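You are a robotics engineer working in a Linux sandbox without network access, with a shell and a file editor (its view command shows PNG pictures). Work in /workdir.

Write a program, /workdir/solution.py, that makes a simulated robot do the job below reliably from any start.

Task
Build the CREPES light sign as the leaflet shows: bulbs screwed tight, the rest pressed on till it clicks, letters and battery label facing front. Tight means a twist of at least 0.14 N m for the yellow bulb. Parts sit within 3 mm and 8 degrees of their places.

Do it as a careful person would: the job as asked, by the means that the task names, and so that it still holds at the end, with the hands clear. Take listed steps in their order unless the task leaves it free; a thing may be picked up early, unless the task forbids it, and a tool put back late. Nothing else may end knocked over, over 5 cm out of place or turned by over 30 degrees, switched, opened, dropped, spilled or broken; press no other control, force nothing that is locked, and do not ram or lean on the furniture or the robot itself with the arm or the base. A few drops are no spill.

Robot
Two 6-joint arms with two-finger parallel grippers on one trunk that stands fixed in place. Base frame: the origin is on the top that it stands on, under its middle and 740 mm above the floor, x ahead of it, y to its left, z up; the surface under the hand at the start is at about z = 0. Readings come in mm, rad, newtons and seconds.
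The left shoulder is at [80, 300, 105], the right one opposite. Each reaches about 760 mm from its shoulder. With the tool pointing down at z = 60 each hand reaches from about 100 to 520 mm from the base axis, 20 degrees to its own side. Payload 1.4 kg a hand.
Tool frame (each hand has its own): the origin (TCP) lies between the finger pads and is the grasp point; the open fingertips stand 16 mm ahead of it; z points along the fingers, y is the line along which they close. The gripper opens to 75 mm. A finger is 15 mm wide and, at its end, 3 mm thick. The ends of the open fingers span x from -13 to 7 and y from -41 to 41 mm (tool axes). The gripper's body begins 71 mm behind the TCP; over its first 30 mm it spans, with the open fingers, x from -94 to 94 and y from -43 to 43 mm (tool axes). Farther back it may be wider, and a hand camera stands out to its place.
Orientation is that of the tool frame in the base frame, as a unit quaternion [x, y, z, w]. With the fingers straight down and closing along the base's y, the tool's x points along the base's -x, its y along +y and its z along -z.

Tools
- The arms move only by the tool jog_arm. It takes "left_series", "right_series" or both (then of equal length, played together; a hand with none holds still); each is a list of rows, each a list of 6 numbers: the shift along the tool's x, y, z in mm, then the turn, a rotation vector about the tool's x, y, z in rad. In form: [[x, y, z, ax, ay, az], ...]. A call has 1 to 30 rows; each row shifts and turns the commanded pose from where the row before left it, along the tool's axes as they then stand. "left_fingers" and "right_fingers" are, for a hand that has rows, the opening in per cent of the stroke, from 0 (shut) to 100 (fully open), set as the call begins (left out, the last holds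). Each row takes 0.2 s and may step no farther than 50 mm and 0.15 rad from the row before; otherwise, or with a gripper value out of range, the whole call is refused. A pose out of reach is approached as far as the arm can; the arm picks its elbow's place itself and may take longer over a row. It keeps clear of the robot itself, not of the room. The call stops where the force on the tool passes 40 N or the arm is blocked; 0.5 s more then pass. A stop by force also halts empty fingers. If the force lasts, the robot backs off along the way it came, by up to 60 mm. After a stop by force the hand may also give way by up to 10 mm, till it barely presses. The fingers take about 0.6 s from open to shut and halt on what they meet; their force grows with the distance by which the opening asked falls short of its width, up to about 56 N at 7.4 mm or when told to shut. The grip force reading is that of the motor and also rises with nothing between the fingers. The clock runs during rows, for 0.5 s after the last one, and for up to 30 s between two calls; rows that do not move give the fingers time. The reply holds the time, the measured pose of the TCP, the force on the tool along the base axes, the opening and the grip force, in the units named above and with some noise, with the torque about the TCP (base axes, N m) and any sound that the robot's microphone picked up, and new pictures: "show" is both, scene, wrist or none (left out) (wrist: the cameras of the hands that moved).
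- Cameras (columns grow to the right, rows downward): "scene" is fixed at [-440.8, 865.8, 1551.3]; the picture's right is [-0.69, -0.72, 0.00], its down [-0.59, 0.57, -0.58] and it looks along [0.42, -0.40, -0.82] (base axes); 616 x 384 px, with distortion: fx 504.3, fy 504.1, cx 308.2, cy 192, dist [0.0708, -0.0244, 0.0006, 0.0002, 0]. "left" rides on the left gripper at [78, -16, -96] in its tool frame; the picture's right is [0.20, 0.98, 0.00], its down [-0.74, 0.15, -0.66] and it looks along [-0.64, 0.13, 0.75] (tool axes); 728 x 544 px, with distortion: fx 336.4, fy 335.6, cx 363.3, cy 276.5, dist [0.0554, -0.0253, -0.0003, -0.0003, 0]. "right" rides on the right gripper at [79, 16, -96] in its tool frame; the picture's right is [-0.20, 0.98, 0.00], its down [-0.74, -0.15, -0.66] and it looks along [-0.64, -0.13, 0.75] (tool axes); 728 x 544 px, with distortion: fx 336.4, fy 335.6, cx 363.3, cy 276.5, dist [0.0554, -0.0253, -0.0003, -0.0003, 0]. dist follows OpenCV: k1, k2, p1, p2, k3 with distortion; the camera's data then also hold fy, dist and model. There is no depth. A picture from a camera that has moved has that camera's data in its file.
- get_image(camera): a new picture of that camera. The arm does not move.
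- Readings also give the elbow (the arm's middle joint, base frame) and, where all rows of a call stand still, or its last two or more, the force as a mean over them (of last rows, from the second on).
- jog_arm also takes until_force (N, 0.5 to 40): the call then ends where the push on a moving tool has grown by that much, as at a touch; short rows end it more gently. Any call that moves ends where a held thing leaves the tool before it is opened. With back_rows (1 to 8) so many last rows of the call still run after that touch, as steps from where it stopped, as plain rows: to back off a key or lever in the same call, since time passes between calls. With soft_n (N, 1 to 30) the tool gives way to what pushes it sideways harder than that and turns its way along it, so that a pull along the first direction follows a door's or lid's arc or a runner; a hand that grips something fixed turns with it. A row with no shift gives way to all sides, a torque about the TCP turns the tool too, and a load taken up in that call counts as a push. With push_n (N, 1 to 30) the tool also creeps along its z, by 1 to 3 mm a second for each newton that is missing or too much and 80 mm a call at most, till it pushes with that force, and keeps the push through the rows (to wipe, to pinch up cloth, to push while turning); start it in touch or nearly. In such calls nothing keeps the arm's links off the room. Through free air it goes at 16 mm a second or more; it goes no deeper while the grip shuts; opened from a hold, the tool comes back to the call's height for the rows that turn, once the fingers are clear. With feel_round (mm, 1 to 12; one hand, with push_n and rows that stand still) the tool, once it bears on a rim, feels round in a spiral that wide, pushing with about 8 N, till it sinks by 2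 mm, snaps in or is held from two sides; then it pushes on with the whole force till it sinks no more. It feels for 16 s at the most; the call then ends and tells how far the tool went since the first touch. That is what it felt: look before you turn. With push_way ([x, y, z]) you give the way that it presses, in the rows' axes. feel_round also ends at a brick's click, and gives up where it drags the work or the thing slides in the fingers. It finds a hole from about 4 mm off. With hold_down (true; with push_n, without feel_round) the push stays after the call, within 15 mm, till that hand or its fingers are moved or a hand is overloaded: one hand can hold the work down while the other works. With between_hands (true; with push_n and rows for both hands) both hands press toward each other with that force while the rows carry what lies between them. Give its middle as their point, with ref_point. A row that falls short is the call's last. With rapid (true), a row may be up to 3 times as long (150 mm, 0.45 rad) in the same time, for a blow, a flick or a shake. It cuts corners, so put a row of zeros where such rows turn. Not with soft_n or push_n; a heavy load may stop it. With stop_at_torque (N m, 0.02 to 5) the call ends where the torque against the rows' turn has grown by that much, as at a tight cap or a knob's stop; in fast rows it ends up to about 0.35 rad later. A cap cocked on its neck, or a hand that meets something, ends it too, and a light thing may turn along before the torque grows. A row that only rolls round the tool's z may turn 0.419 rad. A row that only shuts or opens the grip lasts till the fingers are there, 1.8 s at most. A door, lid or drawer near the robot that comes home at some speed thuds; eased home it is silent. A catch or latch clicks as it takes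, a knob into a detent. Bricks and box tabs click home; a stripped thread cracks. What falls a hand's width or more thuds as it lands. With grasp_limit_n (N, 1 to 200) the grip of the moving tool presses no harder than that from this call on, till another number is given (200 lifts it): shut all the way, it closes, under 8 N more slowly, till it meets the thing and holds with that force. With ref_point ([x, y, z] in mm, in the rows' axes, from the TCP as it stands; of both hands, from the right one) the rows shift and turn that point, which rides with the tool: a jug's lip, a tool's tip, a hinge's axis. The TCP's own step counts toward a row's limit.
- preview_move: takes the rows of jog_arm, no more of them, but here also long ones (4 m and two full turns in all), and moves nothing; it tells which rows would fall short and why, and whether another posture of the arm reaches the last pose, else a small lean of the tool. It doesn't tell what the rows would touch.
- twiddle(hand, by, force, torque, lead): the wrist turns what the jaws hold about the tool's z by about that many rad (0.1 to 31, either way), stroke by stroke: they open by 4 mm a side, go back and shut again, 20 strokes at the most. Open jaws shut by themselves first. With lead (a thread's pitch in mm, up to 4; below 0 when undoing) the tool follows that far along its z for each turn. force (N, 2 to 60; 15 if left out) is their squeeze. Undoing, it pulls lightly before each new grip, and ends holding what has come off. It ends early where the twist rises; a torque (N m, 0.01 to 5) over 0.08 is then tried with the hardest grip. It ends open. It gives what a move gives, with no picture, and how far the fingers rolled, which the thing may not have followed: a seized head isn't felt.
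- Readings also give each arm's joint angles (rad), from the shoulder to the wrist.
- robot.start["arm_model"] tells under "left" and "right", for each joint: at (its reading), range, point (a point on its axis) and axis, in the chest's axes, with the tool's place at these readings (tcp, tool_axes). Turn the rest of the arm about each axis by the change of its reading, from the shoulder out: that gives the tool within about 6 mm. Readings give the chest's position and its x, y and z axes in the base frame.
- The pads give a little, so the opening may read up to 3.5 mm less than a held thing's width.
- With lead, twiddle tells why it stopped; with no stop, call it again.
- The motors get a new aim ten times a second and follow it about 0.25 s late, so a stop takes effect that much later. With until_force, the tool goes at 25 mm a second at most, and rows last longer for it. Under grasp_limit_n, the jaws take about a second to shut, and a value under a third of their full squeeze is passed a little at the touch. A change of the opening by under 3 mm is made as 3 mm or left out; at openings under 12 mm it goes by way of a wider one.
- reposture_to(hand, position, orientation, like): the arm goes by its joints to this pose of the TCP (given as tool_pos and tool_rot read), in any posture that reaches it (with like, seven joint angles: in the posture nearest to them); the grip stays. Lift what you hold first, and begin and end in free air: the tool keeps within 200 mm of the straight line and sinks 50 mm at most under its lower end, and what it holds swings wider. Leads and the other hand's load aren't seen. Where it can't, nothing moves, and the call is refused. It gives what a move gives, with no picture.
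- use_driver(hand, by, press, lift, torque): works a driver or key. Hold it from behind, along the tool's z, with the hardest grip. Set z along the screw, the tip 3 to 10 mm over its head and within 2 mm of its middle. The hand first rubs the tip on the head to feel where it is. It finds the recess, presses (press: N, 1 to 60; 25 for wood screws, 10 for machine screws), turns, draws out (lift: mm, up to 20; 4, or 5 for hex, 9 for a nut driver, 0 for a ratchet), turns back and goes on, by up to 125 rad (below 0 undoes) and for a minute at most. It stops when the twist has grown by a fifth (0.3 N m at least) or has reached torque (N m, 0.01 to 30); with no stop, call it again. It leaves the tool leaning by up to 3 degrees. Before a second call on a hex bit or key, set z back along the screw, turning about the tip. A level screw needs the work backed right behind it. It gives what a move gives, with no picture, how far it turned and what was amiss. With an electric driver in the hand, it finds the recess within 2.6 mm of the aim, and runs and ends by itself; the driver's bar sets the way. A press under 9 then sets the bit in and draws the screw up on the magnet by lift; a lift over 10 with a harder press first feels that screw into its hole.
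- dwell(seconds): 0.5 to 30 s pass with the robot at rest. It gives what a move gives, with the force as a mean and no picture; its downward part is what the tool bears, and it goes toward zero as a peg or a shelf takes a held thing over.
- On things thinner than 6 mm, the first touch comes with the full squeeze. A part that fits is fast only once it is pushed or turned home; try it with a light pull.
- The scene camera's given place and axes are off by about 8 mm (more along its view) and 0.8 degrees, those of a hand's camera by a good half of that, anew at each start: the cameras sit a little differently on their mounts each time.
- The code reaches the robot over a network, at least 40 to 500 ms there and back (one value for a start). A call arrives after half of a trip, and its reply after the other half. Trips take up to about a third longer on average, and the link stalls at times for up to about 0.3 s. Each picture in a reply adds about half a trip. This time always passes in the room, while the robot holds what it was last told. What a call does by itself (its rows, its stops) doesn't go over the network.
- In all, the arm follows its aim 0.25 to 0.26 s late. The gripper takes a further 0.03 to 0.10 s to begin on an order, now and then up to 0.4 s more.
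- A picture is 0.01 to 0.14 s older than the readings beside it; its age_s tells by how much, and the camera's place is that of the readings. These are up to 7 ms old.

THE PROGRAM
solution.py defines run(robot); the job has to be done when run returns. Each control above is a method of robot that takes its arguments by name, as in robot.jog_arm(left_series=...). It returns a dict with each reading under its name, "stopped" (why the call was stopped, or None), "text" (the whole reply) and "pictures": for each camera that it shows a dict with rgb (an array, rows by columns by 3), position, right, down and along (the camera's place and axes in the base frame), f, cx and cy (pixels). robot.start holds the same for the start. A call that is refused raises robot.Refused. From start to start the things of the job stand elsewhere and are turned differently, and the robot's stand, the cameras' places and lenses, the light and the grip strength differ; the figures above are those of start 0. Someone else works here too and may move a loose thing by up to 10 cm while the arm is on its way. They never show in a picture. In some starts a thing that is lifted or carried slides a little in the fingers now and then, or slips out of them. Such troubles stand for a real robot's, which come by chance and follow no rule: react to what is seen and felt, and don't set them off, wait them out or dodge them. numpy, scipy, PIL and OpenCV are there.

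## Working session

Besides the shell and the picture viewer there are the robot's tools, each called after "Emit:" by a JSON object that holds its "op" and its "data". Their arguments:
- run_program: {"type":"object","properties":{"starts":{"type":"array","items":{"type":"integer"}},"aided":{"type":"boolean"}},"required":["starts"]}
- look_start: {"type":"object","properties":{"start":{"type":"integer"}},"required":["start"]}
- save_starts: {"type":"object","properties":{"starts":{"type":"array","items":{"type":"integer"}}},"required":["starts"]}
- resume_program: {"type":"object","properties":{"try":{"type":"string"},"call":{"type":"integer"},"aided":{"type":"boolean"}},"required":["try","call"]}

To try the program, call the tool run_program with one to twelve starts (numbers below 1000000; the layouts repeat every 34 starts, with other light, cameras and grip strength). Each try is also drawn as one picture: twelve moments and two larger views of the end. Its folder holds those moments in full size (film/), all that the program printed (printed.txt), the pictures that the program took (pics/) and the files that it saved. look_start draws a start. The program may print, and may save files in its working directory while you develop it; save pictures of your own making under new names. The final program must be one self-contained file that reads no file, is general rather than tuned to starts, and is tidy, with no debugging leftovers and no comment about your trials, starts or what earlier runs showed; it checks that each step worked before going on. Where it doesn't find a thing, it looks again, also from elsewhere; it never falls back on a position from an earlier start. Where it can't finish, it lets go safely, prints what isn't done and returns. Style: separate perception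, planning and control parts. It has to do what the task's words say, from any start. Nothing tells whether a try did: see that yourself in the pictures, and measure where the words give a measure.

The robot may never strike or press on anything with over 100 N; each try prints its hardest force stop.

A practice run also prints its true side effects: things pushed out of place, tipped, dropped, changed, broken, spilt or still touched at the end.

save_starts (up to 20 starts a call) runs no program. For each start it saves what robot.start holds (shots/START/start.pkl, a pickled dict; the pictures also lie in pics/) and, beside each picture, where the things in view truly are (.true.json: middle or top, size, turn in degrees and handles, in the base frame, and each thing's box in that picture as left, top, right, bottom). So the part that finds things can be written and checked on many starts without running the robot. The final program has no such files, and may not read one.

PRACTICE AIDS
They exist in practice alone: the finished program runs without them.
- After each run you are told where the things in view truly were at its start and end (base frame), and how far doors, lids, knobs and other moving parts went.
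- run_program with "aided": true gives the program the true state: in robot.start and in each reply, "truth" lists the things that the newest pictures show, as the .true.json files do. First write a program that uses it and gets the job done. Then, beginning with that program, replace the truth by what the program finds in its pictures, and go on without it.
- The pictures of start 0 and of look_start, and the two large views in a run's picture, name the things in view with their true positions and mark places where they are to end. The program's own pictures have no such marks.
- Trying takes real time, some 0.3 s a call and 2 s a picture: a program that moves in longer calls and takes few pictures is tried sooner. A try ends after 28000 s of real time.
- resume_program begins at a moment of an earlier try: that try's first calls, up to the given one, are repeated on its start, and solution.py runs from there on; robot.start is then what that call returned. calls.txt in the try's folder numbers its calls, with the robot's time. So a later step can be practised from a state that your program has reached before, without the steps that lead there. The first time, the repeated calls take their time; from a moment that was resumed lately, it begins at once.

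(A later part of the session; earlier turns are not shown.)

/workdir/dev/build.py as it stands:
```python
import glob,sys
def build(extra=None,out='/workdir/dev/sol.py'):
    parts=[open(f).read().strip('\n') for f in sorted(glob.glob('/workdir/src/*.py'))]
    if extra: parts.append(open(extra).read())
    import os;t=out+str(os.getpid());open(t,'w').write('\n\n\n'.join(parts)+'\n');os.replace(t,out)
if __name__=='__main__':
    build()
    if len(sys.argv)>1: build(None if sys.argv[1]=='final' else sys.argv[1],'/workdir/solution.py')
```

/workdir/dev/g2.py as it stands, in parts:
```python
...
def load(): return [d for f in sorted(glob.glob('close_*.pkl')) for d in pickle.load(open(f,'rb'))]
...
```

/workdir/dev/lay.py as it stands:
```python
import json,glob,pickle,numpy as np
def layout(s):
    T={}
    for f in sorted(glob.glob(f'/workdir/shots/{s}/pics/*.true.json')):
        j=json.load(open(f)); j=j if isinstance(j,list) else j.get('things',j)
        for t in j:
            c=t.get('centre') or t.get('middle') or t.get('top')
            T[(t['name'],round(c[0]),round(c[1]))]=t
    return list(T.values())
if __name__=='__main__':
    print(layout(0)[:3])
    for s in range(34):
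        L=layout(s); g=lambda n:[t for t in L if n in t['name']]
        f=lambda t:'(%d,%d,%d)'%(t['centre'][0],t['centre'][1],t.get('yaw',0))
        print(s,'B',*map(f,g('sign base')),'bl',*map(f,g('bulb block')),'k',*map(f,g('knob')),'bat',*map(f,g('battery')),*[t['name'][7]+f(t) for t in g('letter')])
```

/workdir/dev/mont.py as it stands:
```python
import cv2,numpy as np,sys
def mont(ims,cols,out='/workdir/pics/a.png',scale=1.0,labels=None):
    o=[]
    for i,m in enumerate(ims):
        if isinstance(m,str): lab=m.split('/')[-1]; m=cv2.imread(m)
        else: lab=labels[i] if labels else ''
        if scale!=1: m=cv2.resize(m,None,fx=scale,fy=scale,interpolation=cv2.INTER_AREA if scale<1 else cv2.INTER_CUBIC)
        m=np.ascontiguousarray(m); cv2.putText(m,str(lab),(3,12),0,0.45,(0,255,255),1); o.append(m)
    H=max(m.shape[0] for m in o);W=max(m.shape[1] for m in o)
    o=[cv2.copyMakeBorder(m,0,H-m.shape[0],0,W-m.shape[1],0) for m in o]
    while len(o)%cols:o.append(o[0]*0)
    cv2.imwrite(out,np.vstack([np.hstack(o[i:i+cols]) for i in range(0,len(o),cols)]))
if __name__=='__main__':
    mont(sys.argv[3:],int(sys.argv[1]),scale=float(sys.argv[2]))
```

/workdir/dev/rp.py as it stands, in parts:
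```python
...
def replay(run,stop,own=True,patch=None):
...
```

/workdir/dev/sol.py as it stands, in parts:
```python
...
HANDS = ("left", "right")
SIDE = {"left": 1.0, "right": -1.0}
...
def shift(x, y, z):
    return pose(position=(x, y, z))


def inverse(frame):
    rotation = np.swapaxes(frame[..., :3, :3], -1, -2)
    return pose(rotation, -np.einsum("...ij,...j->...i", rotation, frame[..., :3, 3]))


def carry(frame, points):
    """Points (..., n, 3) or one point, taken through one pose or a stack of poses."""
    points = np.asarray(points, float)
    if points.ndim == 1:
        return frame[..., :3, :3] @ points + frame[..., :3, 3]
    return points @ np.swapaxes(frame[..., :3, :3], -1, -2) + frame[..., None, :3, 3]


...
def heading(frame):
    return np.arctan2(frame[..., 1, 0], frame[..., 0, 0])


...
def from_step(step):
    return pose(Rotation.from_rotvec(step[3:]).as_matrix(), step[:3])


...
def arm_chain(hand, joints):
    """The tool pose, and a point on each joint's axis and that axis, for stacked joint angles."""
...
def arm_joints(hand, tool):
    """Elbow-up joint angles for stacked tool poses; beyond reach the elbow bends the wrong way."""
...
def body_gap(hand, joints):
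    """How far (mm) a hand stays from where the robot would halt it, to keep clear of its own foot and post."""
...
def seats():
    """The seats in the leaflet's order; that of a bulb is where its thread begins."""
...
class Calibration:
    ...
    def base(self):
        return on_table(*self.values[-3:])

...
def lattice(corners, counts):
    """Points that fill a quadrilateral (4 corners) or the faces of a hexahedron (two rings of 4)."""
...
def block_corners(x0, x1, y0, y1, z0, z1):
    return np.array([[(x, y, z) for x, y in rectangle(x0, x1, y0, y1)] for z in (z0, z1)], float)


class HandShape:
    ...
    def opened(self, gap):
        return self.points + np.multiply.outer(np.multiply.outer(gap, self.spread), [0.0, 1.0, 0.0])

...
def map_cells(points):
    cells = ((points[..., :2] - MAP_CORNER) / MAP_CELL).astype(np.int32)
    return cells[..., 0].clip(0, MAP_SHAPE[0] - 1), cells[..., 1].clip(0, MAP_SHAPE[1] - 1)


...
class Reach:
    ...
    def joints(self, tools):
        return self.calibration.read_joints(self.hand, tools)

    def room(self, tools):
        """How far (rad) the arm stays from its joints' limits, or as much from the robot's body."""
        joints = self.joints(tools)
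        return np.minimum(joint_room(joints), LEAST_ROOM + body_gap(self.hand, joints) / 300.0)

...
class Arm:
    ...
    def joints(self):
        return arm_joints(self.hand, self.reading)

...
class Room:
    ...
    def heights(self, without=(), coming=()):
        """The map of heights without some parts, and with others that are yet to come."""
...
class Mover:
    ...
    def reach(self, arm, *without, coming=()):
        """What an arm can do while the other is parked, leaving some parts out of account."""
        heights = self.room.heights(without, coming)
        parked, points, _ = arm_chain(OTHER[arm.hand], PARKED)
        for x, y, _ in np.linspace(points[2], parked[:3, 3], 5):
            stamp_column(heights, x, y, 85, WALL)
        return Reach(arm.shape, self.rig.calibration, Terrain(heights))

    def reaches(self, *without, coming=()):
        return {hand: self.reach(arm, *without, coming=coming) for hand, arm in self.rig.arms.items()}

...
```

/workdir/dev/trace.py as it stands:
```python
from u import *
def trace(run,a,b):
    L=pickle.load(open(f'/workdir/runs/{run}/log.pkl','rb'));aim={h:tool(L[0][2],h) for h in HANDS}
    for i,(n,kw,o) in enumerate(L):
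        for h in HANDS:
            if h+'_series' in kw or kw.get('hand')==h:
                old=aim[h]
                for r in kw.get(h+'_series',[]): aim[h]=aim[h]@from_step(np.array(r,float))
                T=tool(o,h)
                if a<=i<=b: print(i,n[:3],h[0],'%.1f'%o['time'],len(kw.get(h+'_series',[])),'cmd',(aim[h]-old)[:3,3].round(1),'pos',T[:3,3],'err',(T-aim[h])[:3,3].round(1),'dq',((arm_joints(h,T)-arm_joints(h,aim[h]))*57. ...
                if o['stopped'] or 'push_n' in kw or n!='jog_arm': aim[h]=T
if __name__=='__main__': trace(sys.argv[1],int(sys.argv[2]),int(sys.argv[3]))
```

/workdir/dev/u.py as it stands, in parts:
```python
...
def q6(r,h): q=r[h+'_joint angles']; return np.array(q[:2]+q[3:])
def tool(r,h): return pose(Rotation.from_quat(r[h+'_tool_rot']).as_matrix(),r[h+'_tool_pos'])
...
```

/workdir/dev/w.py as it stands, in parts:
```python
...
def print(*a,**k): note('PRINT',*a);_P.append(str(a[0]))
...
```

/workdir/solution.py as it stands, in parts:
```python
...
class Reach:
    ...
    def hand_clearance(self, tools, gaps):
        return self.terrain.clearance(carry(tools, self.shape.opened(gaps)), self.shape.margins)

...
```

```bash
cd /workdir; grep -v -E "base (left|right)|  seat|  sink|  bear|  held  " runs/012_start3/notes.txt | cut -c1-170 | tail -n +12; echo; grep -v -E "base (left|right)|  seat|  sink|  bear|  held  " runs/012_start1/notes.txt | cut -c1-170 | tail -n +13; cat > dev/moved.py <<'E'
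"""things that moved in truth although not near a hand"""
from u import *
for run in sys.argv[1:]:
    L=pickle.load(open(f'/workdir/runs/{run}/log.pkl','rb'));prev=[]
    for i,(n,kw,o) in enumerate(L):
        tcp=[np.array(o[h+'_tool_pos']) for h in HANDS]
        for t in o.get('truth',[]):
            c=np.array(t['centre']);same=[p for p in prev if p[0]==t['name']];d=min(norm(c-x) for x in tcp)
            p=min(same,key=lambda p:norm(p[1]-c),default=None);many={'yellow bulb':4,'letter e block':2}.get(t['name'],1)
            if p is None or (len(same)<many and norm(p[1]-c)>30 and d>70): prev.append([t['name'],c,d]);continue
            if norm(p[1]-c)>4 and d>75 and p[2]>75: print(run,i,t['name'],p[1],'->',c,'tilt',t['tilt'],'hand at %d'%d)
            p[1:]=c,d
E
cd dev; python3 moved.py 012_start{0,1,3,5,13} 009_start{0,1,3,5,13,22} 2>&1 | head -30
```

```text
18 74s look 230.00 ('left', [317.0, 64.0, 229.0])
19 80s look 230.00 ('left', [493.0, 43.0, 245.0])
21 89s look 230.00 ('right', [305.0, -168.0, 320.0])
22 95s look 230.00 ('right', [245.0, -210.0, 287.0])
22 95s things E(285,234)1.7 R(414,208)1.6 E(528,207)1.2 S(511,356)1.0 bul(505,-345)0.8 kno(502,-526)0.8 bul(432,-346)0.8 P(601,201)0.8 bul(506,-419)0.7 bul(431,-420)0.7 b
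22 95s PLAN knob [ 503. -527.   11.] r/24>[488.  40.  34.]u cpu 0.2
23 118s   sight knob 0.70 89 [ 3.6  1.4 -2.  -0.1 -0.4 -0.4]
26 122s   took 26.60 [ 0.7  0.  -2.1 -0.   0.2  0. ] F [1.2, -0.5, 2.3]
34 140s   REPLY heard: snap
37 143s DONE knob
37 143s PLAN letter 1 (C) [604. 378.  13.] l/110>[229.  29.  16.]l l/65>[180.   0.   0.]u r/35>[525. -41.  62.]u cpu 2.2
39 156s   sight C 0.59 155 [-6.  -2.8 -2.7  0.   0.1  0.1]
42 160s   took 49.60 [-1.2  0.  -1.2 -0.  -0.2 -0. ] F [0.0, -0.3, 1.6]
46 169s   put
46 169s PLAN letter 1 (C) [261.  61.  13.] l/65>[180.   0.   0.]u r/35>[525. -41.  62.]u cpu 1.0
47 176s   sight C 0.76 164 [4.1 2.6 5.3 0.1 0.1 0.2]
48 178s   FORCE [5.6, 0.3, 20.9] take
49 178s   FORCE [8.4, 2.0, 29.6] correct
50 180s   FORCE [9.3, 3.3, 33.4] correct
53 185s PRINT letter 1 (C): the C was not gripped
53 185s PLAN letter 1 (C) [261.  68.  14.] l/60>[180.   0.   0.]u r/35>[525. -41.  62.]u cpu 1.0
55 193s   RESUME
55 193s PRINT letter 1 (C): a move was cut short: it fell short
55 193s PLAN letter 1 (C) [261.  68.  14.] l/70>[140. -60.   0.]u r/35>[525. -41.  62.]u cpu 1.1
56 200s   sight C 0.07 13 [-13.    1.   12.3   0.1  -1.5   0.1]
56 200s PRINT letter 1 (C): the C is not where it was
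58 204s look 273.00 ('left', [216.0, 143.0, 267.0])
58 204s things
59 208s look 273.00 ('left', [149.0, 137.0, 266.0])
59 208s things C(233,47)0.6
59 208s PLAN letter 1 (C) [234.  48.  13.] l/70>[140. -60.   0.]u r/35>[525. -41.  62.]u cpu 1.0
60 213s   sight C 0.80 173 [-1.9  2.4  1.1  0.   0.4 -0.1]
63 218s   took 44.00 [-0.5  0.  -1.3  0.   0.   0. ] F [1.0, -0.1, -0.6]
68 229s   put
68 229s PLAN letter 1 (C) [138. -61.  43.] r/35>[525. -40.  62.]u cpu 0.5
70 240s   sight C 0.53 99 [-3.   8.   0.7 -0.   0.   0.4]
73 244s   took 19.60 [ 1.2  0.  -1.  -0.   0.2  0. ] F [-0.3, -0.8, -0.5]
74 248s   REPLY right hand out of reach, approached as far as the arm can: row 19 (row 19: the arm can't take that pose from this posture; short by 24.0 mm and 0.122 rad)
74 248s PRINT letter 1 (C): a move was cut short: right hand out of reach, approached as far as the arm can
78 257s   put
78 257s PLAN letter 1 (C) [178.  83.  43.] r/42>[525. -40.  62.]u cpu 0.6
79 259s   sight C 0.58 132 [ 3.   0.6  1.8  0.3  0.  -0.7]
81 262s   took 19.60 [ 0.1 -0.  -1.8 -0.  -0.   0. ] F [0.1, 0.4, 0.1]
82 267s   held SLID [ 2.8  0.1  8.2  0.2 -0.9 -0.2] gap 19.60 0.30/59 0.65/124 0.66/127 0.65/125 0.66/125 0.30/63 0.66/125
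89 280s   REPLY heard: snap
92 283s DONE letter 1 (C)
92 283s PLAN letter 2 (R) [414. 209.  13.] l/90>[149. 111.  16.]l r/70>[180.  80.   0.]u r/21>[477. -80.  62.]u cpu 2.1
94 292s   sight R 0.90 213 [-2.7 -1.8 -2.7  0.3 -0.8  0.3]
97 296s   took 49.60 [-0.6 -0.  -0.9  0.   0.   0. ] F [2.2, 0.7, 4.4]
101 304s   put
101 304s PLAN letter 2 (R) [178.  80.  13.] r/70>[180.  80.   0.]u r/21>[477. -79.  62.]u cpu 1.2
103 313s   sight R 0.81 195 [ 1.8  1.8 -5.6  0.4  1.2 -0.6]
105 316s   took 45.10 [-0.8  0.  -2.  -0.  -0.1  0. ] F [1.4, 0.4, 0.3]
109 326s   put
109 326s PLAN letter 2 (R) [180.  82.  44.] r/21>[477. -79.  62.]u cpu 0.7
110 332s   sight R 0.53 123 [-3.7  0.9 -0.  -0.2 -0.1 -5. ]
113 336s   took 19.60 [ 0.2  0.  -1.3  0.   0.1  0. ] F [0.0, 2.4, 3.8]
120 352s   REPLY heard: snap
123 355s DONE letter 2 (R)
124 359s PRINT Not done: bulb 1, bulb 2, bulb 3, bulb 4, battery, letter 3 (E), letter 4 (P), letter 5 (E), letter 6 (S)
124 359s real 1038.11 cpu 46.75

18 76s look 230.00 ('left', [438.0, 131.0, 258.0])
19 79s look 230.00 ('left', [277.0, -7.0, 281.0])
20 83s look 230.00 ('left', [384.0, 198.0, 242.0])
22 91s look 230.00 ('right', [351.0, -224.0, 250.0])
23 98s look 230.00 ('right', [321.0, -41.0, 346.0])
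23 98s things S(267,24)2.0 P(581,273)1.5 bul(548,-297)1.2 R(318,229)1.2 bul(472,-307)1.1 E(446,471)1.0 bul(552,-374)0.8 bul(477,-379)0.7 E(694,354)0.6 bat(322,-460)0.5 C(
23 98s PLAN letter 2 (R) [318. 229.  13.] l/100>[300. -97.  16.]l r/70>[160. 120.   0.]u l/28>[517.  62.  62.]u cpu 3.3
25 130s   sight R 0.79 202 [-1.3  3.   5.6  0.6  0.  -0.3]
28 136s   took 49.50 [-0.3  0.  -0.6 -0.  -0.1 -0. ] F [0.0, -0.1, 0.2]
32 145s   put
32 145s PLAN letter 2 (R) [ 298. -139.   13.] r/70>[160. 120.   0.]u l/28>[516.  63.  62.]u cpu 1.5
34 158s   sight R 0.65 173 [-1.  -0.  -3.1 -0.1 -0.3 -0.2]
36 163s   took 45.00 [ 0.8  0.  -1.3  0.  -0.2  0. ] F [1.0, -0.2, -0.6]
41 176s   put
41 176s PLAN letter 2 (R) [161. 122.  44.] l/28>[516.  63.  62.]u cpu 0.5
43 187s   sight R 0.95 124 [ 2.8  6.3  3.8  0.  -0.6 -1.7]
45 191s   took 19.50 [-1.   0.   0.1 -0.  -0.  -0. ] F [1.7, -1.1, 1.4]
53 212s   REPLY heard: snap
56 217s DONE letter 2 (R)
56 217s PLAN letter 3 (E) [446. 471.  13.] cpu 1.1
58 228s look 300.00 ('right', [375.0, -88.0, 299.0])
58 228s things
58 228s PLAN letter 3 (E) [446. 471.  13.] cpu 1.2
61 243s look 300.00 ('left', [366.0, 66.0, 371.0])
61 243s things
61 243s PLAN letter 3 (E) [446. 471.  13.] cpu 1.4
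62 252s   sight E 0.84 261 [ 0.7 -0.9  0.8 -0.5 -0.   0.2]
64 259s   dragged left [-113.2  -39.8    0. ] 20.00
66 264s look 273.00 ('left', [219.0, 363.0, 264.0])
66 264s things E(359,438)0.6
66 264s PLAN letter 3 (E) [360. 439.  13.] cpu 1.2
67 268s   sight E 0.87 265 [-1.7 -0.5 -0.8 -0.5  0.4  0.3]
69 276s   dragged left [-119.7    8.2    0. ] 20.00
71 283s look 273.00 ('left', [247.0, 327.0, 256.0])
71 283s things E(276,454)0.8
71 283s PLAN letter 3 (E) [277. 455.  13.] cpu 1.1
72 290s   sight E 0.96 281 [ 0.1  0.5  2.7 -0.8  0.6  0.2]
74 298s   dragged left [  13.9 -119.2    0. ] 20.00
76 303s look 273.00 ('left', [309.0, 216.0, 290.0])
76 303s things
77 307s look 273.00 ('left', [153.0, 305.0, 264.0])
77 307s things E(271,460)0.6
77 307s PLAN letter 3 (E) [272. 461.  13.] cpu 1.1
78 312s   sight E 0.94 268 [-1.6  0.1  0.1 -0.9 -0.1  0.4]
80 320s   dragged left [  17.4 -118.7    0. ] 20.00
82 325s look 273.00 ('left', [308.0, 217.0, 291.0])
82 325s things
83 328s look 273.00 ('left', [210.0, 307.0, 244.0])
83 328s things E(269,466)0.6
83 328s PLAN letter 3 (E) [269. 467.  13.] cpu 1.3
84 333s   sight E 0.94 287 [-1.6  0.3 -0.4 -0.7  0.1  0.4]
86 340s   dragged left [  20.3 -118.3    0. ] 20.00
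88 345s look 273.00 ('left', [309.0, 217.0, 291.0])
88 345s things
89 348s look 273.00 ('left', [228.0, 357.0, 264.0])
89 348s things E(268,471)0.8
89 348s PLAN letter 3 (E) [268. 471.  13.] cpu 1.3
90 354s   sight E 0.95 281 [-2.1  0.2  0.9 -0.8 -0.2  0.4]
92 362s   dragged left [  22.4 -117.9    0. ] 20.00
94 367s look 273.00 ('left', [309.0, 217.0, 290.0])
94 367s things
95 370s look 273.00 ('left', [210.0, 307.0, 242.0])
95 370s things E(269,478)0.4
95 370s PLAN letter 3 (E) [269. 479.  13.] cpu 1.2
96 375s   sight E 0.91 268 [-1.7 -0.2 -0.5 -0.6  0.1  0.3]
98 383s   dragged left [  25.5 -117.3    0. ] 20.00
100 387s look 273.00 ('left', [209.0, 308.0, 243.0])
100 387s things
101 391s look 273.00 ('left', [232.0, 370.0, 243.0])
101 391s things
102 398s look 273.00 ('left', [173.0, 432.0, 253.0])
102 398s things E(283,422)0.4*
102 398s PLAN letter 3 (E) [283. 423.  43.] cpu 1.2
103 404s look 300.00 ('left', [365.0, 62.0, 371.0])
103 404s things
103 404s PLAN letter 3 (E) [283. 423.  43.] cpu 1.2
105 415s look 300.00 ('right', [375.0, -88.0, 299.0])
105 415s things
105 415s PLAN letter 3 (E) [283. 423.  43.] cpu 1.1
106 423s look 300.00 ('right', [352.0, 16.0, 295.0])
106 423s things
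106 423s PLAN letter 3 (E) [283. 423.  43.] cpu 1.0
107 428s look 300.00 ('right', [372.0, -67.0, 397.0])
107 428s things
107 428s PLAN letter 3 (E) [283. 423.  43.] cpu 1.4
109 438s look 300.00 ('left', [407.0, 161.0, 334.0])
109 438s things
109 438s PLAN letter 3 (E) [283. 423.  43.] cpu 1.2
110 442s look 300.00 ('left', [394.0, 3.0, 363.0])
110 442s things
110 442s PLAN letter 3 (E) [283. 423.  43.] cpu 1.1
112 451s look 300.00 ('right', [417.0, -111.0, 288.0])
112 451s things
112 451s FAILED letter 3 (E)
113 455s PRINT Not done: bulb 1, bulb 2, bulb 3, bulb 4, knob, battery, letter 1 (C), letter 3 (E), letter 4 (P), letter 5 (E), letter 6 (S)
113 455s real 1166.78 cpu 66.25
012_start1 73 letter e block [272. 450.  13.] -> [271. 456.  13.] tilt 94 hand at 159
012_start1 79 letter e block [271. 456.  13.] -> [269. 461.  13.] tilt 94 hand at 161
012_start1 85 letter e block [269. 461.  13.] -> [269. 468.  13.] tilt 94 hand at 164
012_start1 91 letter e block [269. 468.  13.] -> [269. 474.  13.] tilt 94 hand at 164
012_start1 97 letter e block [269. 474.  13.] -> [281. 419.  44.] tilt 0 hand at 103
012_start3 51 letter e block [269. 237.  15.] -> [263. 243.  13.] tilt 94 hand at 134
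012_start5 27 yellow bulb [ 433. -353.   37.] -> [ 434. -277.   37.] tilt 0 hand at 376
012_start5 27 yellow bulb [ 434. -277.   37.] -> [ 433. -353.   37.] tilt 0 hand at 449
012_start5 28 yellow bulb [ 433. -353.   37.] -> [ 434. -277.   37.] tilt 0 hand at 375
012_start5 28 yellow bulb [ 434. -277.   37.] -> [ 433. -353.   37.] tilt 0 hand at 448
012_start5 29 yellow bulb [ 433. -353.   37.] -> [ 434. -277.   37.] tilt 0 hand at 378
012_start5 29 yellow bulb [ 434. -277.   37.] -> [ 433. -353.   37.] tilt 0 hand at 451
012_start5 30 yellow bulb [ 433. -353.   37.] -> [ 434. -277.   37.] tilt 0 hand at 378
012_start5 30 yellow bulb [ 434. -277.   37.] -> [ 433. -353.   37.] tilt 0 hand at 451
012_start5 31 yellow bulb [ 433. -353.   37.] -> [ 434. -277.   37.] tilt 0 hand at 375
012_start5 31 yellow bulb [ 434. -277.   37.] -> [ 433. -353.   37.] tilt 0 hand at 448
012_start5 32 yellow bulb [ 433. -353.   37.] -> [ 434. -277.   37.] tilt 0 hand at 375
012_start5 32 yellow bulb [ 434. -277.   37.] -> [ 433. -353.   37.] tilt 0 hand at 448
012_start5 33 yellow bulb [ 433. -353.   37.] -> [ 434. -277.   37.] tilt 0 hand at 378
012_start5 33 yellow bulb [ 434. -277.   37.] -> [ 433. -353.   37.] tilt 0 hand at 449
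012_start5 34 yellow bulb [ 433. -353.   37.] -> [ 434. -277.   37.] tilt 0 hand at 390
012_start5 34 yellow bulb [ 434. -277.   37.] -> [ 433. -353.   37.] tilt 0 hand at 373
012_start5 35 yellow bulb [ 433. -353.   37.] -> [ 434. -277.   37.] tilt 0 hand at 379
012_start5 35 yellow bulb [ 434. -277.   37.] -> [ 433. -353.   37.] tilt 0 hand at 373
012_start5 36 yellow bulb [ 433. -353.   37.] -> [ 434. -277.   37.] tilt 0 hand at 370
012_start5 36 yellow bulb [ 434. -277.   37.] -> [ 433. -353.   37.] tilt 0 hand at 373
012_start5 37 yellow bulb [ 433. -353.   37.] -> [ 434. -277.   37.] tilt 0 hand at 370
012_start5 37 yellow bulb [ 434. -277.   37.] -> [ 433. -353.   37.] tilt 0 hand at 373
012_start5 38 yellow bulb [ 433. -353.   37.] -> [ 434. -277.   37.] tilt 0 hand at 370
012_start5 38 yellow bulb [ 434. -277.   37.] -> [ 433. -353.   37.] tilt 0 hand at 373
```

```bash
cd /workdir/dev; cat rp.py; cat > a.py <<'E'
from u import *
from lay import layout
L=pickle.load(open('/workdir/runs/012_start3/log.pkl','rb'))
for t in layout(3): 
    if 'bulb' not in t['name']: print(t['name'],t['centre'],t['yaw'])
for i,h in ((47,'left'),(48,'left'),(50,'left'),(55,'left'),(73,'right'),(74,'right')):
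    o=L[i][2];q=q6(o,h);T,P,A=arm_chain(h,q);m=P[4]+64*SIDE[h]*A[4]
    print(i,h,np.degrees(q).round(),'kn',P[3].round(),'wr',P[4].round(),'motor',m.round(),'tcp',T[:3,3].round(),'z',T[:3,2].round(2),'x',T[:3,0].round(2),'body',carry(T,[[-96,-43,-69],[-96,43,-69],[87,-16,-88]]).round().tolist())
T=tool(L[73][2],'right')
for r in L[74][1]['right_series']:
    T=T@from_step(np.array(r));q=arm_joints('right',T);print(np.degrees(q).round(),body_gap('right',q).round())
E
python3 a.py;python3 trace.py 012_start3 47 55; cat /tmp/d1.txt /tmp/d2.txt | tail -n +3
```

```text
"""replay(run, stop): runs the program offline on a logged try; own=True uses the try's own solution.py. Returns (namespace, job)."""
from u import *
class Halt(BaseException): pass
class Replay:
    class Refused(Exception): pass
    def __init__(s,run,stop): s.L=loadlog(run);s.i=0;s.stop=stop;s.start=s.full(s.L[0][2]);s.warned=False
    def full(s,o): return {**o,'pictures':{h:withrgb(p) for h,p in o['pictures'].items()}}
    def jog_arm(s,**kw):
        s.i+=1
        if s.i>=min(len(s.L),s.stop+1): raise Halt
        old=s.L[s.i][1]
        if not s.warned and (set(old)!=set(kw) or any(np.shape(old[k])!=np.shape(kw[k]) for k in kw)): print('diverged at',s.i);s.warned=True
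        return s.full(s.L[s.i][2])
def replay(run,stop,own=True,patch=None):
    code=open(f'/workdir/runs/{run}/solution.py').read() if own else open('/workdir/dev/sol.py').read()+open('/workdir/dev/w.py').read()
    import types;m=types.ModuleType('m');sys.modules['m']=m;ns=m.__dict__;exec(compile(code,'replayed','exec'),ns);jobs=[]
    ns['hook'](ns['Job'],'__init__',lambda s,*a:jobs.append(s))
    if patch: patch(m)
    try: ns['run'](Replay(run,stop))
    except Halt: pass
    return m,jobs[0]
sign base [370.0, -95.0, 37.0] -139.0
dimmer knob [504.0, -515.0, 11.0] -27.0
battery pack [685.0, -337.0, 14.0] -11.0
letter c block [590.0, 386.0, 13.0] 160.0
letter r block [399.0, 214.0, 13.0] 108.0
letter e block [514.0, 216.0, 13.0] -18.0
letter p block [587.0, 211.0, 13.0] -65.0
letter e block [271.0, 237.0, 13.0] -133.0
letter s block [493.0, 363.0, 13.0] -12.0
leaflet [711.0, -50.0, 133.0] -90.0
lid [757.0, 470.0, 154.0] -96.0
47 left [ 19.  22. 105.  69.  65.  63.] kn [394. 188. 250.] wr [375. 195. 179.] motor [433. 175. 161.] tcp [287. 112.  56.] z [-0.38 -0.32 -0.87] x [-0.57 -0.66  0.49] body [[399.0, 168.0, 66.0], [336.0, 227.0, 72.0], [283.0, 72.0, 174.0]]
48 left [ 20.  23. 111.  61.  66.  65.] kn [380. 182. 222.] wr [362. 189. 150.] motor [420. 167. 133.] tcp [276. 109.  24.] z [-0.36 -0.3  -0.88] x [-0.57 -0.67  0.47] body [[388.0, 165.0, 37.0], [325.0, 223.0, 43.0], [270.0, 66.0, 142.0]]
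50 left [ 21.  23. 111.  61.  66.  66.] kn [379. 180. 218.] wr [361. 187. 146.] motor [418. 165. 129.] tcp [274. 108.  20.] z [-0.37 -0.29 -0.88] x [-0.57 -0.68  0.46] body [[386.0, 165.0, 33.0], [323.0, 223.0, 40.0], [269.0, 64.0, 137.0]]
55 left [  29.   15.  102.   79.   69. -106.] kn [353. 138. 303.] wr [336. 148. 232.] motor [390. 118. 214.] tcp [296. 148.  64.] z [-0.39 -0.19 -0.9 ] x [ 0.59  0.71 -0.4 ] body [[237.0, 122.0, 172.0], [298.0, 64.0, 158.0], [370.0, 237.0, 111.0]]
73 right [ 61.  -2. 119.  64.  55. -88.] kn [182. -75. 311.] wr [182. -76. 237.] motor [212. -20. 236.] tcp [128. -51.  76.] z [-0.51  0.26 -0.82] x [ 0.7  -0.42 -0.57] body [[117.0, 9.0, 186.0], [74.0, -66.0, 189.0], [242.0, -97.0, 98.0]]
74 right [ 32.  52.  16.  80.  82. -14.] kn [425. -69. 417.] wr [458. -49. 354.] motor [503. -19. 388.] tcp [494.  -9. 190.] z [ 0.36  0.4  -0.84] x [-0.55 -0.63 -0.54] body [[554.0, -5.0, 301.0], [489.0, 52.0, 300.0], [426.0, -111.0, 217.0]]
[ 61.  -2. 117.  66.  56. -89.] 36.0
[ 61.  -2. 116.  67.  56. -89.] 36.0
[ 61.  -3. 113.  71.  56. -89.] 36.0
[ 60.  -1. 111.  71.  56. -87.] 44.0
[ 58.   3. 104.  72.  58. -81.] 66.0
[ 56.   7.  97.  72.  60. -76.] 91.0
[ 54.  10.  90.  73.  62. -70.] 118.0
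[ 52.  14.  83.  73.  64. -65.] 145.0
[ 50.  18.  77.  74.  66. -59.] 172.0
[ 48.  22.  70.  74.  68. -54.] 199.0
[ 46.  25.  64.  75.  70. -49.] 218.0
[ 44.  29.  57.  75.  71. -44.] 235.0
[ 42.  33.  51.  76.  73. -39.] 252.0
[ 40.  36.  44.  77.  75. -34.] 268.0
[ 38.  40.  37.  78.  77. -29.] 284.0
[ 36.  44.  30.  79.  78. -24.] 299.0
[ 34.  49.  20.  81.  80. -19.] 313.0
[ 32.  53.  13.  82.  82. -14.] 324.0
[31. 54. 12. 80. 84. -9.] 336.0
[30. 54. 12. 79. 84. -7.] 340.0
[30. 54. 12. 79. 84. -7.] 340.0
47 jog l 176.1 28 cmd [ 60.6  60.1 -10.3] pos [287.5 111.8  55.8] err [ 0.1  1.1 -0.2] dq [ 0.   0.1 -0.3  0.3  0.4 -0.3] F [-0.1, -0.2, 1.0] {'left_fingers': 90.66666666666667}
48 jog l 177.7 4 cmd [-13.5  -7.1 -34.4] pos [275.7 108.8  24.6] err [1.9 5.2 3. ] dq [-0.3 -0.4 -0.9  1.6  1.7 -0.3] F [5.6, 0.3, 20.9] {}
49 jog l 178.5 1 cmd [-1.8 -5.3 -2.8] pos [274.8 108.7  21.3] err [ 2.8 10.4  2.5] dq [-0.3 -0.8 -1.3  2.4  3.9 -0.2] F [8.4, 2.0, 29.6] {}
50 jog l 179.5 2 cmd [-0.9 -5.1  0.7] pos [274.  108.3  20. ] err [ 2.9 15.1  0.5] dq [-0.3 -0.9 -1.6  3.3  6.1  0. ] F [9.3, 3.3, 33.4] {}
51 jog l 182.8 1 cmd [0. 0. 0.] pos [274.1 109.3  19.6] err [ 3.  16.1  0.1] dq [-0.4 -0.8 -1.7  3.4  6.3 -0.1] F [1.3, 0.2, 0.6] {'grasp_limit_n': 45.0, 'left_fingers': 0.0}
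52 jog l 184.1 1 cmd [0. 0. 0.] pos [273.4 109.2  20.3] err [ 2.3 16.   0.8] dq [-0.2 -0.6 -2.1  4.   6.4 -0.2] F [-1.4, 0.1, -0.2] {'left_fingers': 90.66666666666667}
53 jog l 185.1 2 cmd [16.5 27.9 38.1] pos [290.5 130.5  59.6] err [2.9 9.4 2.1] dq [ 0.8 -0.1 -2.5  2.8  5.7  1.5] F [-0.2, 0.1, -0.3] {}
54 jog l 192.3 28 cmd [ 1.6  4.4 -3.8] pos [292.6 137.9  59. ] err [ 3.4 12.4  5.3] dq [ 1.   0.5 -2.7  3.3  5.9  1.6] F [0.2, -0.7, 0.4] {'left_fingers': 90.66666666666667}
55 jog l 193.2 1 cmd [ 3.4 12.4  5.3] pos [296.4 147.4  64. ] err [3.8 9.5 5. ] dq [ 1.1  0.5 -2.2  2.5  5.2  1.3] F [-2.7, 0.7, -0.8] {}
17 OK 1094s 368c 94p cpu51 ~k28/59 bu:r7 bu:r0 bu:r0 bu:r0 kn:r15 ba:rrllr0 C:lr21 R:llr13 E:lr6 P:lr6 E:~E34/80lr6 S:lr6 HIT-load 0
18 OK 1010s 347c 84p cpu63  bu:r15 bu:r7 bu:r0 bu:r7 kn:r15 ba:rr0 C:lrr21 R:ll35 E:ll28 P:ll21 E:llr0 S:lr7 HIT-load 0
19 OK 1092s 373c 97p cpu82  bu:r7 bu:r0 bu:r0 bu:r0 kn:~k17/80rl7 ba:lllr0 C:lll7 R:lll7 E:ll7 P:ll14 E:lrr13 S:ll21 HIT-load 0
```

```bash
cd /workdir/dev; cat > a.py <<'E'
from rp import *
m,job=replay('012_start3',48)
arm=job.rig.arms['left'];T=arm.tool;print(T[:3,3],job.rig.calibration.values[:6]*57.3)
C=[t for t in job.room.things if t.kind.name=='C'][0]
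R=job.mover.reach(arm,C);P=carry(T,arm.shape.opened(68.));over=P[:,2:]-R.terrain.heights[map_cells(P)];c=np.minimum(over,R.terrain.STEPS*2.5).max(-1)
for k in np.argsort(c)[:4]: print(c[k],P[k],arm.shape.points[k])
D=carry(T,lattice(block_corners(-96,14,-43,43,-101,-69),(40,30,10)))
for t in job.room.things:
    S=carry(t.pose,t.kind.skin);d=norm(D[:,None]-S[None,::3],axis=-1)
    if d.min()<40: k=np.unravel_index(d.argmin(),d.shape);print(t.kind.name,t.middle,d.min(),carry(inverse(T),S[::3][k[1]]))
S=carry(job.rig.calibration.base,job.room.base_skin[::5]);S=carry(inverse(T),S);print('base',S[norm(S-[-40,0,-60],axis=1).argmin()])
m,job=replay('012_start1',57)
t=[t for t in job.room.things if t.kind.name=='E'][0];R=job.mover.reaches(t);seat=job.room.seats[8];F=job.rig.calibration.base@seat.frame;print(F[:3,3],np.degrees(heading(F)))
for h in HANDS:
  for g in t.kind.grips:
    x=F@g.tool;r=min(R[h].room(x),R[h].room(shift(0,0,21)@x))
    if g.firm and r>-.1: print(h,'%.0f'%np.degrees(np.arccos(-g.tool[2,2])),g.width,r.round(2),np.degrees(R[h].joints(x)).round(),R[h].hand_clearance(x[None],np.array([g.width+9])))
print(job.rig.calibration.values[:6]*57.3,job.rig.calibration.values[18:24]*57.3)
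E
python3 a.py 2>&1 | grep -v "prints, last"; grep -c FORCE ../runs/012*/notes.txt;  cat /tmp/d1.txt /tmp/d2.txt | tail -n +3
```

```text
[287.   96.6  23.9] [ 1.2  1.7 -2.6 -1.4 -0.4 -1.5]
7.5 [339.3 213.1  36.7] [-100.   12.  -66.]
9.338938845971342 [380.3 168.8  40.3] [-96.  -14.3 -69. ]
11.376120116538246 [316.9 185.2  42.4] [-65.8   8.  -54.6]
12.5 [339.9 209.5  41.1] [-96.  43. -69.]
E [285.2 234.5  13.1] 18.19552453452776 [-100.2   57.7  -59.1]
R [414.4 208.6  13.1] 10.592253736199963 [-103.9  -11.9  -62.1]
base [ -48.7 -143.7  -34. ]
[522.7   0.3  62. ] -83.55480668221479
left 43 20.000000000000004 -0.06 [ 20.  41.  65.  53.  51. 121.] [-0.2]
left 36 20.000000000000004 -0.04 [ 21.  44.  55.  63.  57. 120.] [0.5]
left 29 20.000000000000004 -0.03 [ 23.  50.  41.  75.  64. 120.] [0.5]
[-0.4  0.1 -1.3  0.   1.4  2.4] [ 0.5  0.  -1.5 -1.2  0.4  2. ]
../runs/012_start0/notes.txt:0
../runs/012_start1/notes.txt:0
../runs/012_start13/notes.txt:2
../runs/012_start22/notes.txt:0
../runs/012_start3/notes.txt:3
../runs/012_start5/notes.txt:0
8 OK 1127s 385c 98p cpu65 ~R0/100 bu:r24 bu:r7 bu:r24 bu:r24 kn:rl0 ba:rr0 C:lrl7 R:ll0 E:lrl7 P:lll21 E:~E22/120llr21 S:llr13 HIT-load 0
0 OK 1013s 348c 89p cpu49  bu:r15 bu:r0 bu:r7 bu:r7 kn:rl15 ba:rr0 C:ll7 R:ll7 E:ll7 P:~P45/120ll7 E:ll14 S:llr13 HIT-load 0
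17 OK 1094s 368c 94p cpu51 ~k28/59 bu:r7 bu:r0 bu:r0 bu:r0 kn:r15 ba:rrllr0 C:lr21 R:llr13 E:lr6 P:lr6 E:~E34/80lr6 S:lr6 HIT-load 0
18 OK 1010s 347c 84p cpu63  bu:r15 bu:r7 bu:r0 bu:r7 kn:r15 ba:rr0 C:lrr21 R:ll35 E:ll28 P:ll21 E:llr0 S:lr7 HIT-load 0
19 OK 1092s 373c 97p cpu82  bu:r7 bu:r0 bu:r0 bu:r0 kn:~k17/80rl7 ba:lllr0 C:lll7 R:lll7 E:ll7 P:ll14 E:lrr13 S:ll21 HIT-load 0
20 OK 1004s 357c 93p cpu68  bu:r7 bu:r0 bu:r0 bu:r0 kn:r0 ba:rrr24 C:lll7 R:lll7 E:ll7 P:~P22/59lll14 E:ll21 S:lll35 HIT-load 0
```

```bash
cd /workdir; ls; wc -l src/*.py; ps aux | grep dry | head; echo; cat /tmp/d1.txt | cut -c1-220; echo; cat /tmp/d2.txt | cut -c1-220
```

```text
dev
pics
runs
shots
solution.py
src
start0
    13 src/00_head.py
   157 src/10_geometry.py
   192 src/20_solids.py
   117 src/30_parts.py
   230 src/40_vision.py
    74 src/42_search.py
   110 src/45_calibration.py
   167 src/55_grips.py
   142 src/60_space.py
   117 src/65_transfers.py
    88 src/66_strokes.py
    55 src/67_views.py
   189 src/70_rig.py
   268 src/75_eyes.py
   123 src/78_room.py
   207 src/80_moves.py
   189 src/81_scout.py
    97 src/82_fitting.py
    75 src/85_screwing.py
    86 src/86_plans.py
   166 src/90_job.py
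  2862 total
agent     5834  0.0  0.0   4320  2664 ?        S    21:49   0:00 grep dry

9 OK 1075s 368c 92p cpu57 ~R22/100 bu:r32 bu:r24 bu:r15 bu:r7 kn:rl0 ba:rrrl0 C:lrl21 R:rl21 E:ll13 P:lll6 E:ll6 S:ll7 HIT-load 0
2 FAIL ['bulb 1'] 1050s 351c 94p cpu150 ~P17/100~P17/99 bu:l32l32l40l40l32l32l48l48l40l40l48l48l32l32l48l48 bu:r48 bu:r48 bu:r40 kn:l7 ba:ll15~P57/100 C:lrl7 R:lrl7 E:lrl7 P:rll14 E:???~E68/80~E63/200lrl14 S:lrl21 HIT-lo
8 OK 1127s 385c 98p cpu65 ~R0/100 bu:r24 bu:r7 bu:r24 bu:r24 kn:rl0 ba:rr0 C:lrl7 R:ll0 E:lrl7 P:lll21 E:~E22/120llr21 S:llr13 HIT-load 0
0 OK 1013s 348c 89p cpu49  bu:r15 bu:r0 bu:r7 bu:r7 kn:rl15 ba:rr0 C:ll7 R:ll7 E:ll7 P:~P45/120ll7 E:ll14 S:llr13 HIT-load 0

17 OK 1094s 368c 94p cpu51 ~k28/59 bu:r7 bu:r0 bu:r0 bu:r0 kn:r15 ba:rrllr0 C:lr21 R:llr13 E:lr6 P:lr6 E:~E34/80lr6 S:lr6 HIT-load 0
18 OK 1010s 347c 84p cpu63  bu:r15 bu:r7 bu:r0 bu:r7 kn:r15 ba:rr0 C:lrr21 R:ll35 E:ll28 P:ll21 E:llr0 S:lr7 HIT-load 0
19 OK 1092s 373c 97p cpu82  bu:r7 bu:r0 bu:r0 bu:r0 kn:~k17/80rl7 ba:lllr0 C:lll7 R:lll7 E:ll7 P:ll14 E:lrr13 S:ll21 HIT-load 0
20 OK 1004s 357c 93p cpu68  bu:r7 bu:r0 bu:r0 bu:r0 kn:r0 ba:rrr24 C:lll7 R:lll7 E:ll7 P:~P22/59lll14 E:ll21 S:lll35 HIT-load 0
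21 OK 1092s 373c 93p cpu76  bu:r24 bu:r15 bu:r7 bu:r7 kn:r32 ba:rrrrl0 C:ll35 R:lll21 E:lr13 P:lrl13 E:~E34/140lll13 S:ll0 HIT-load 0
```

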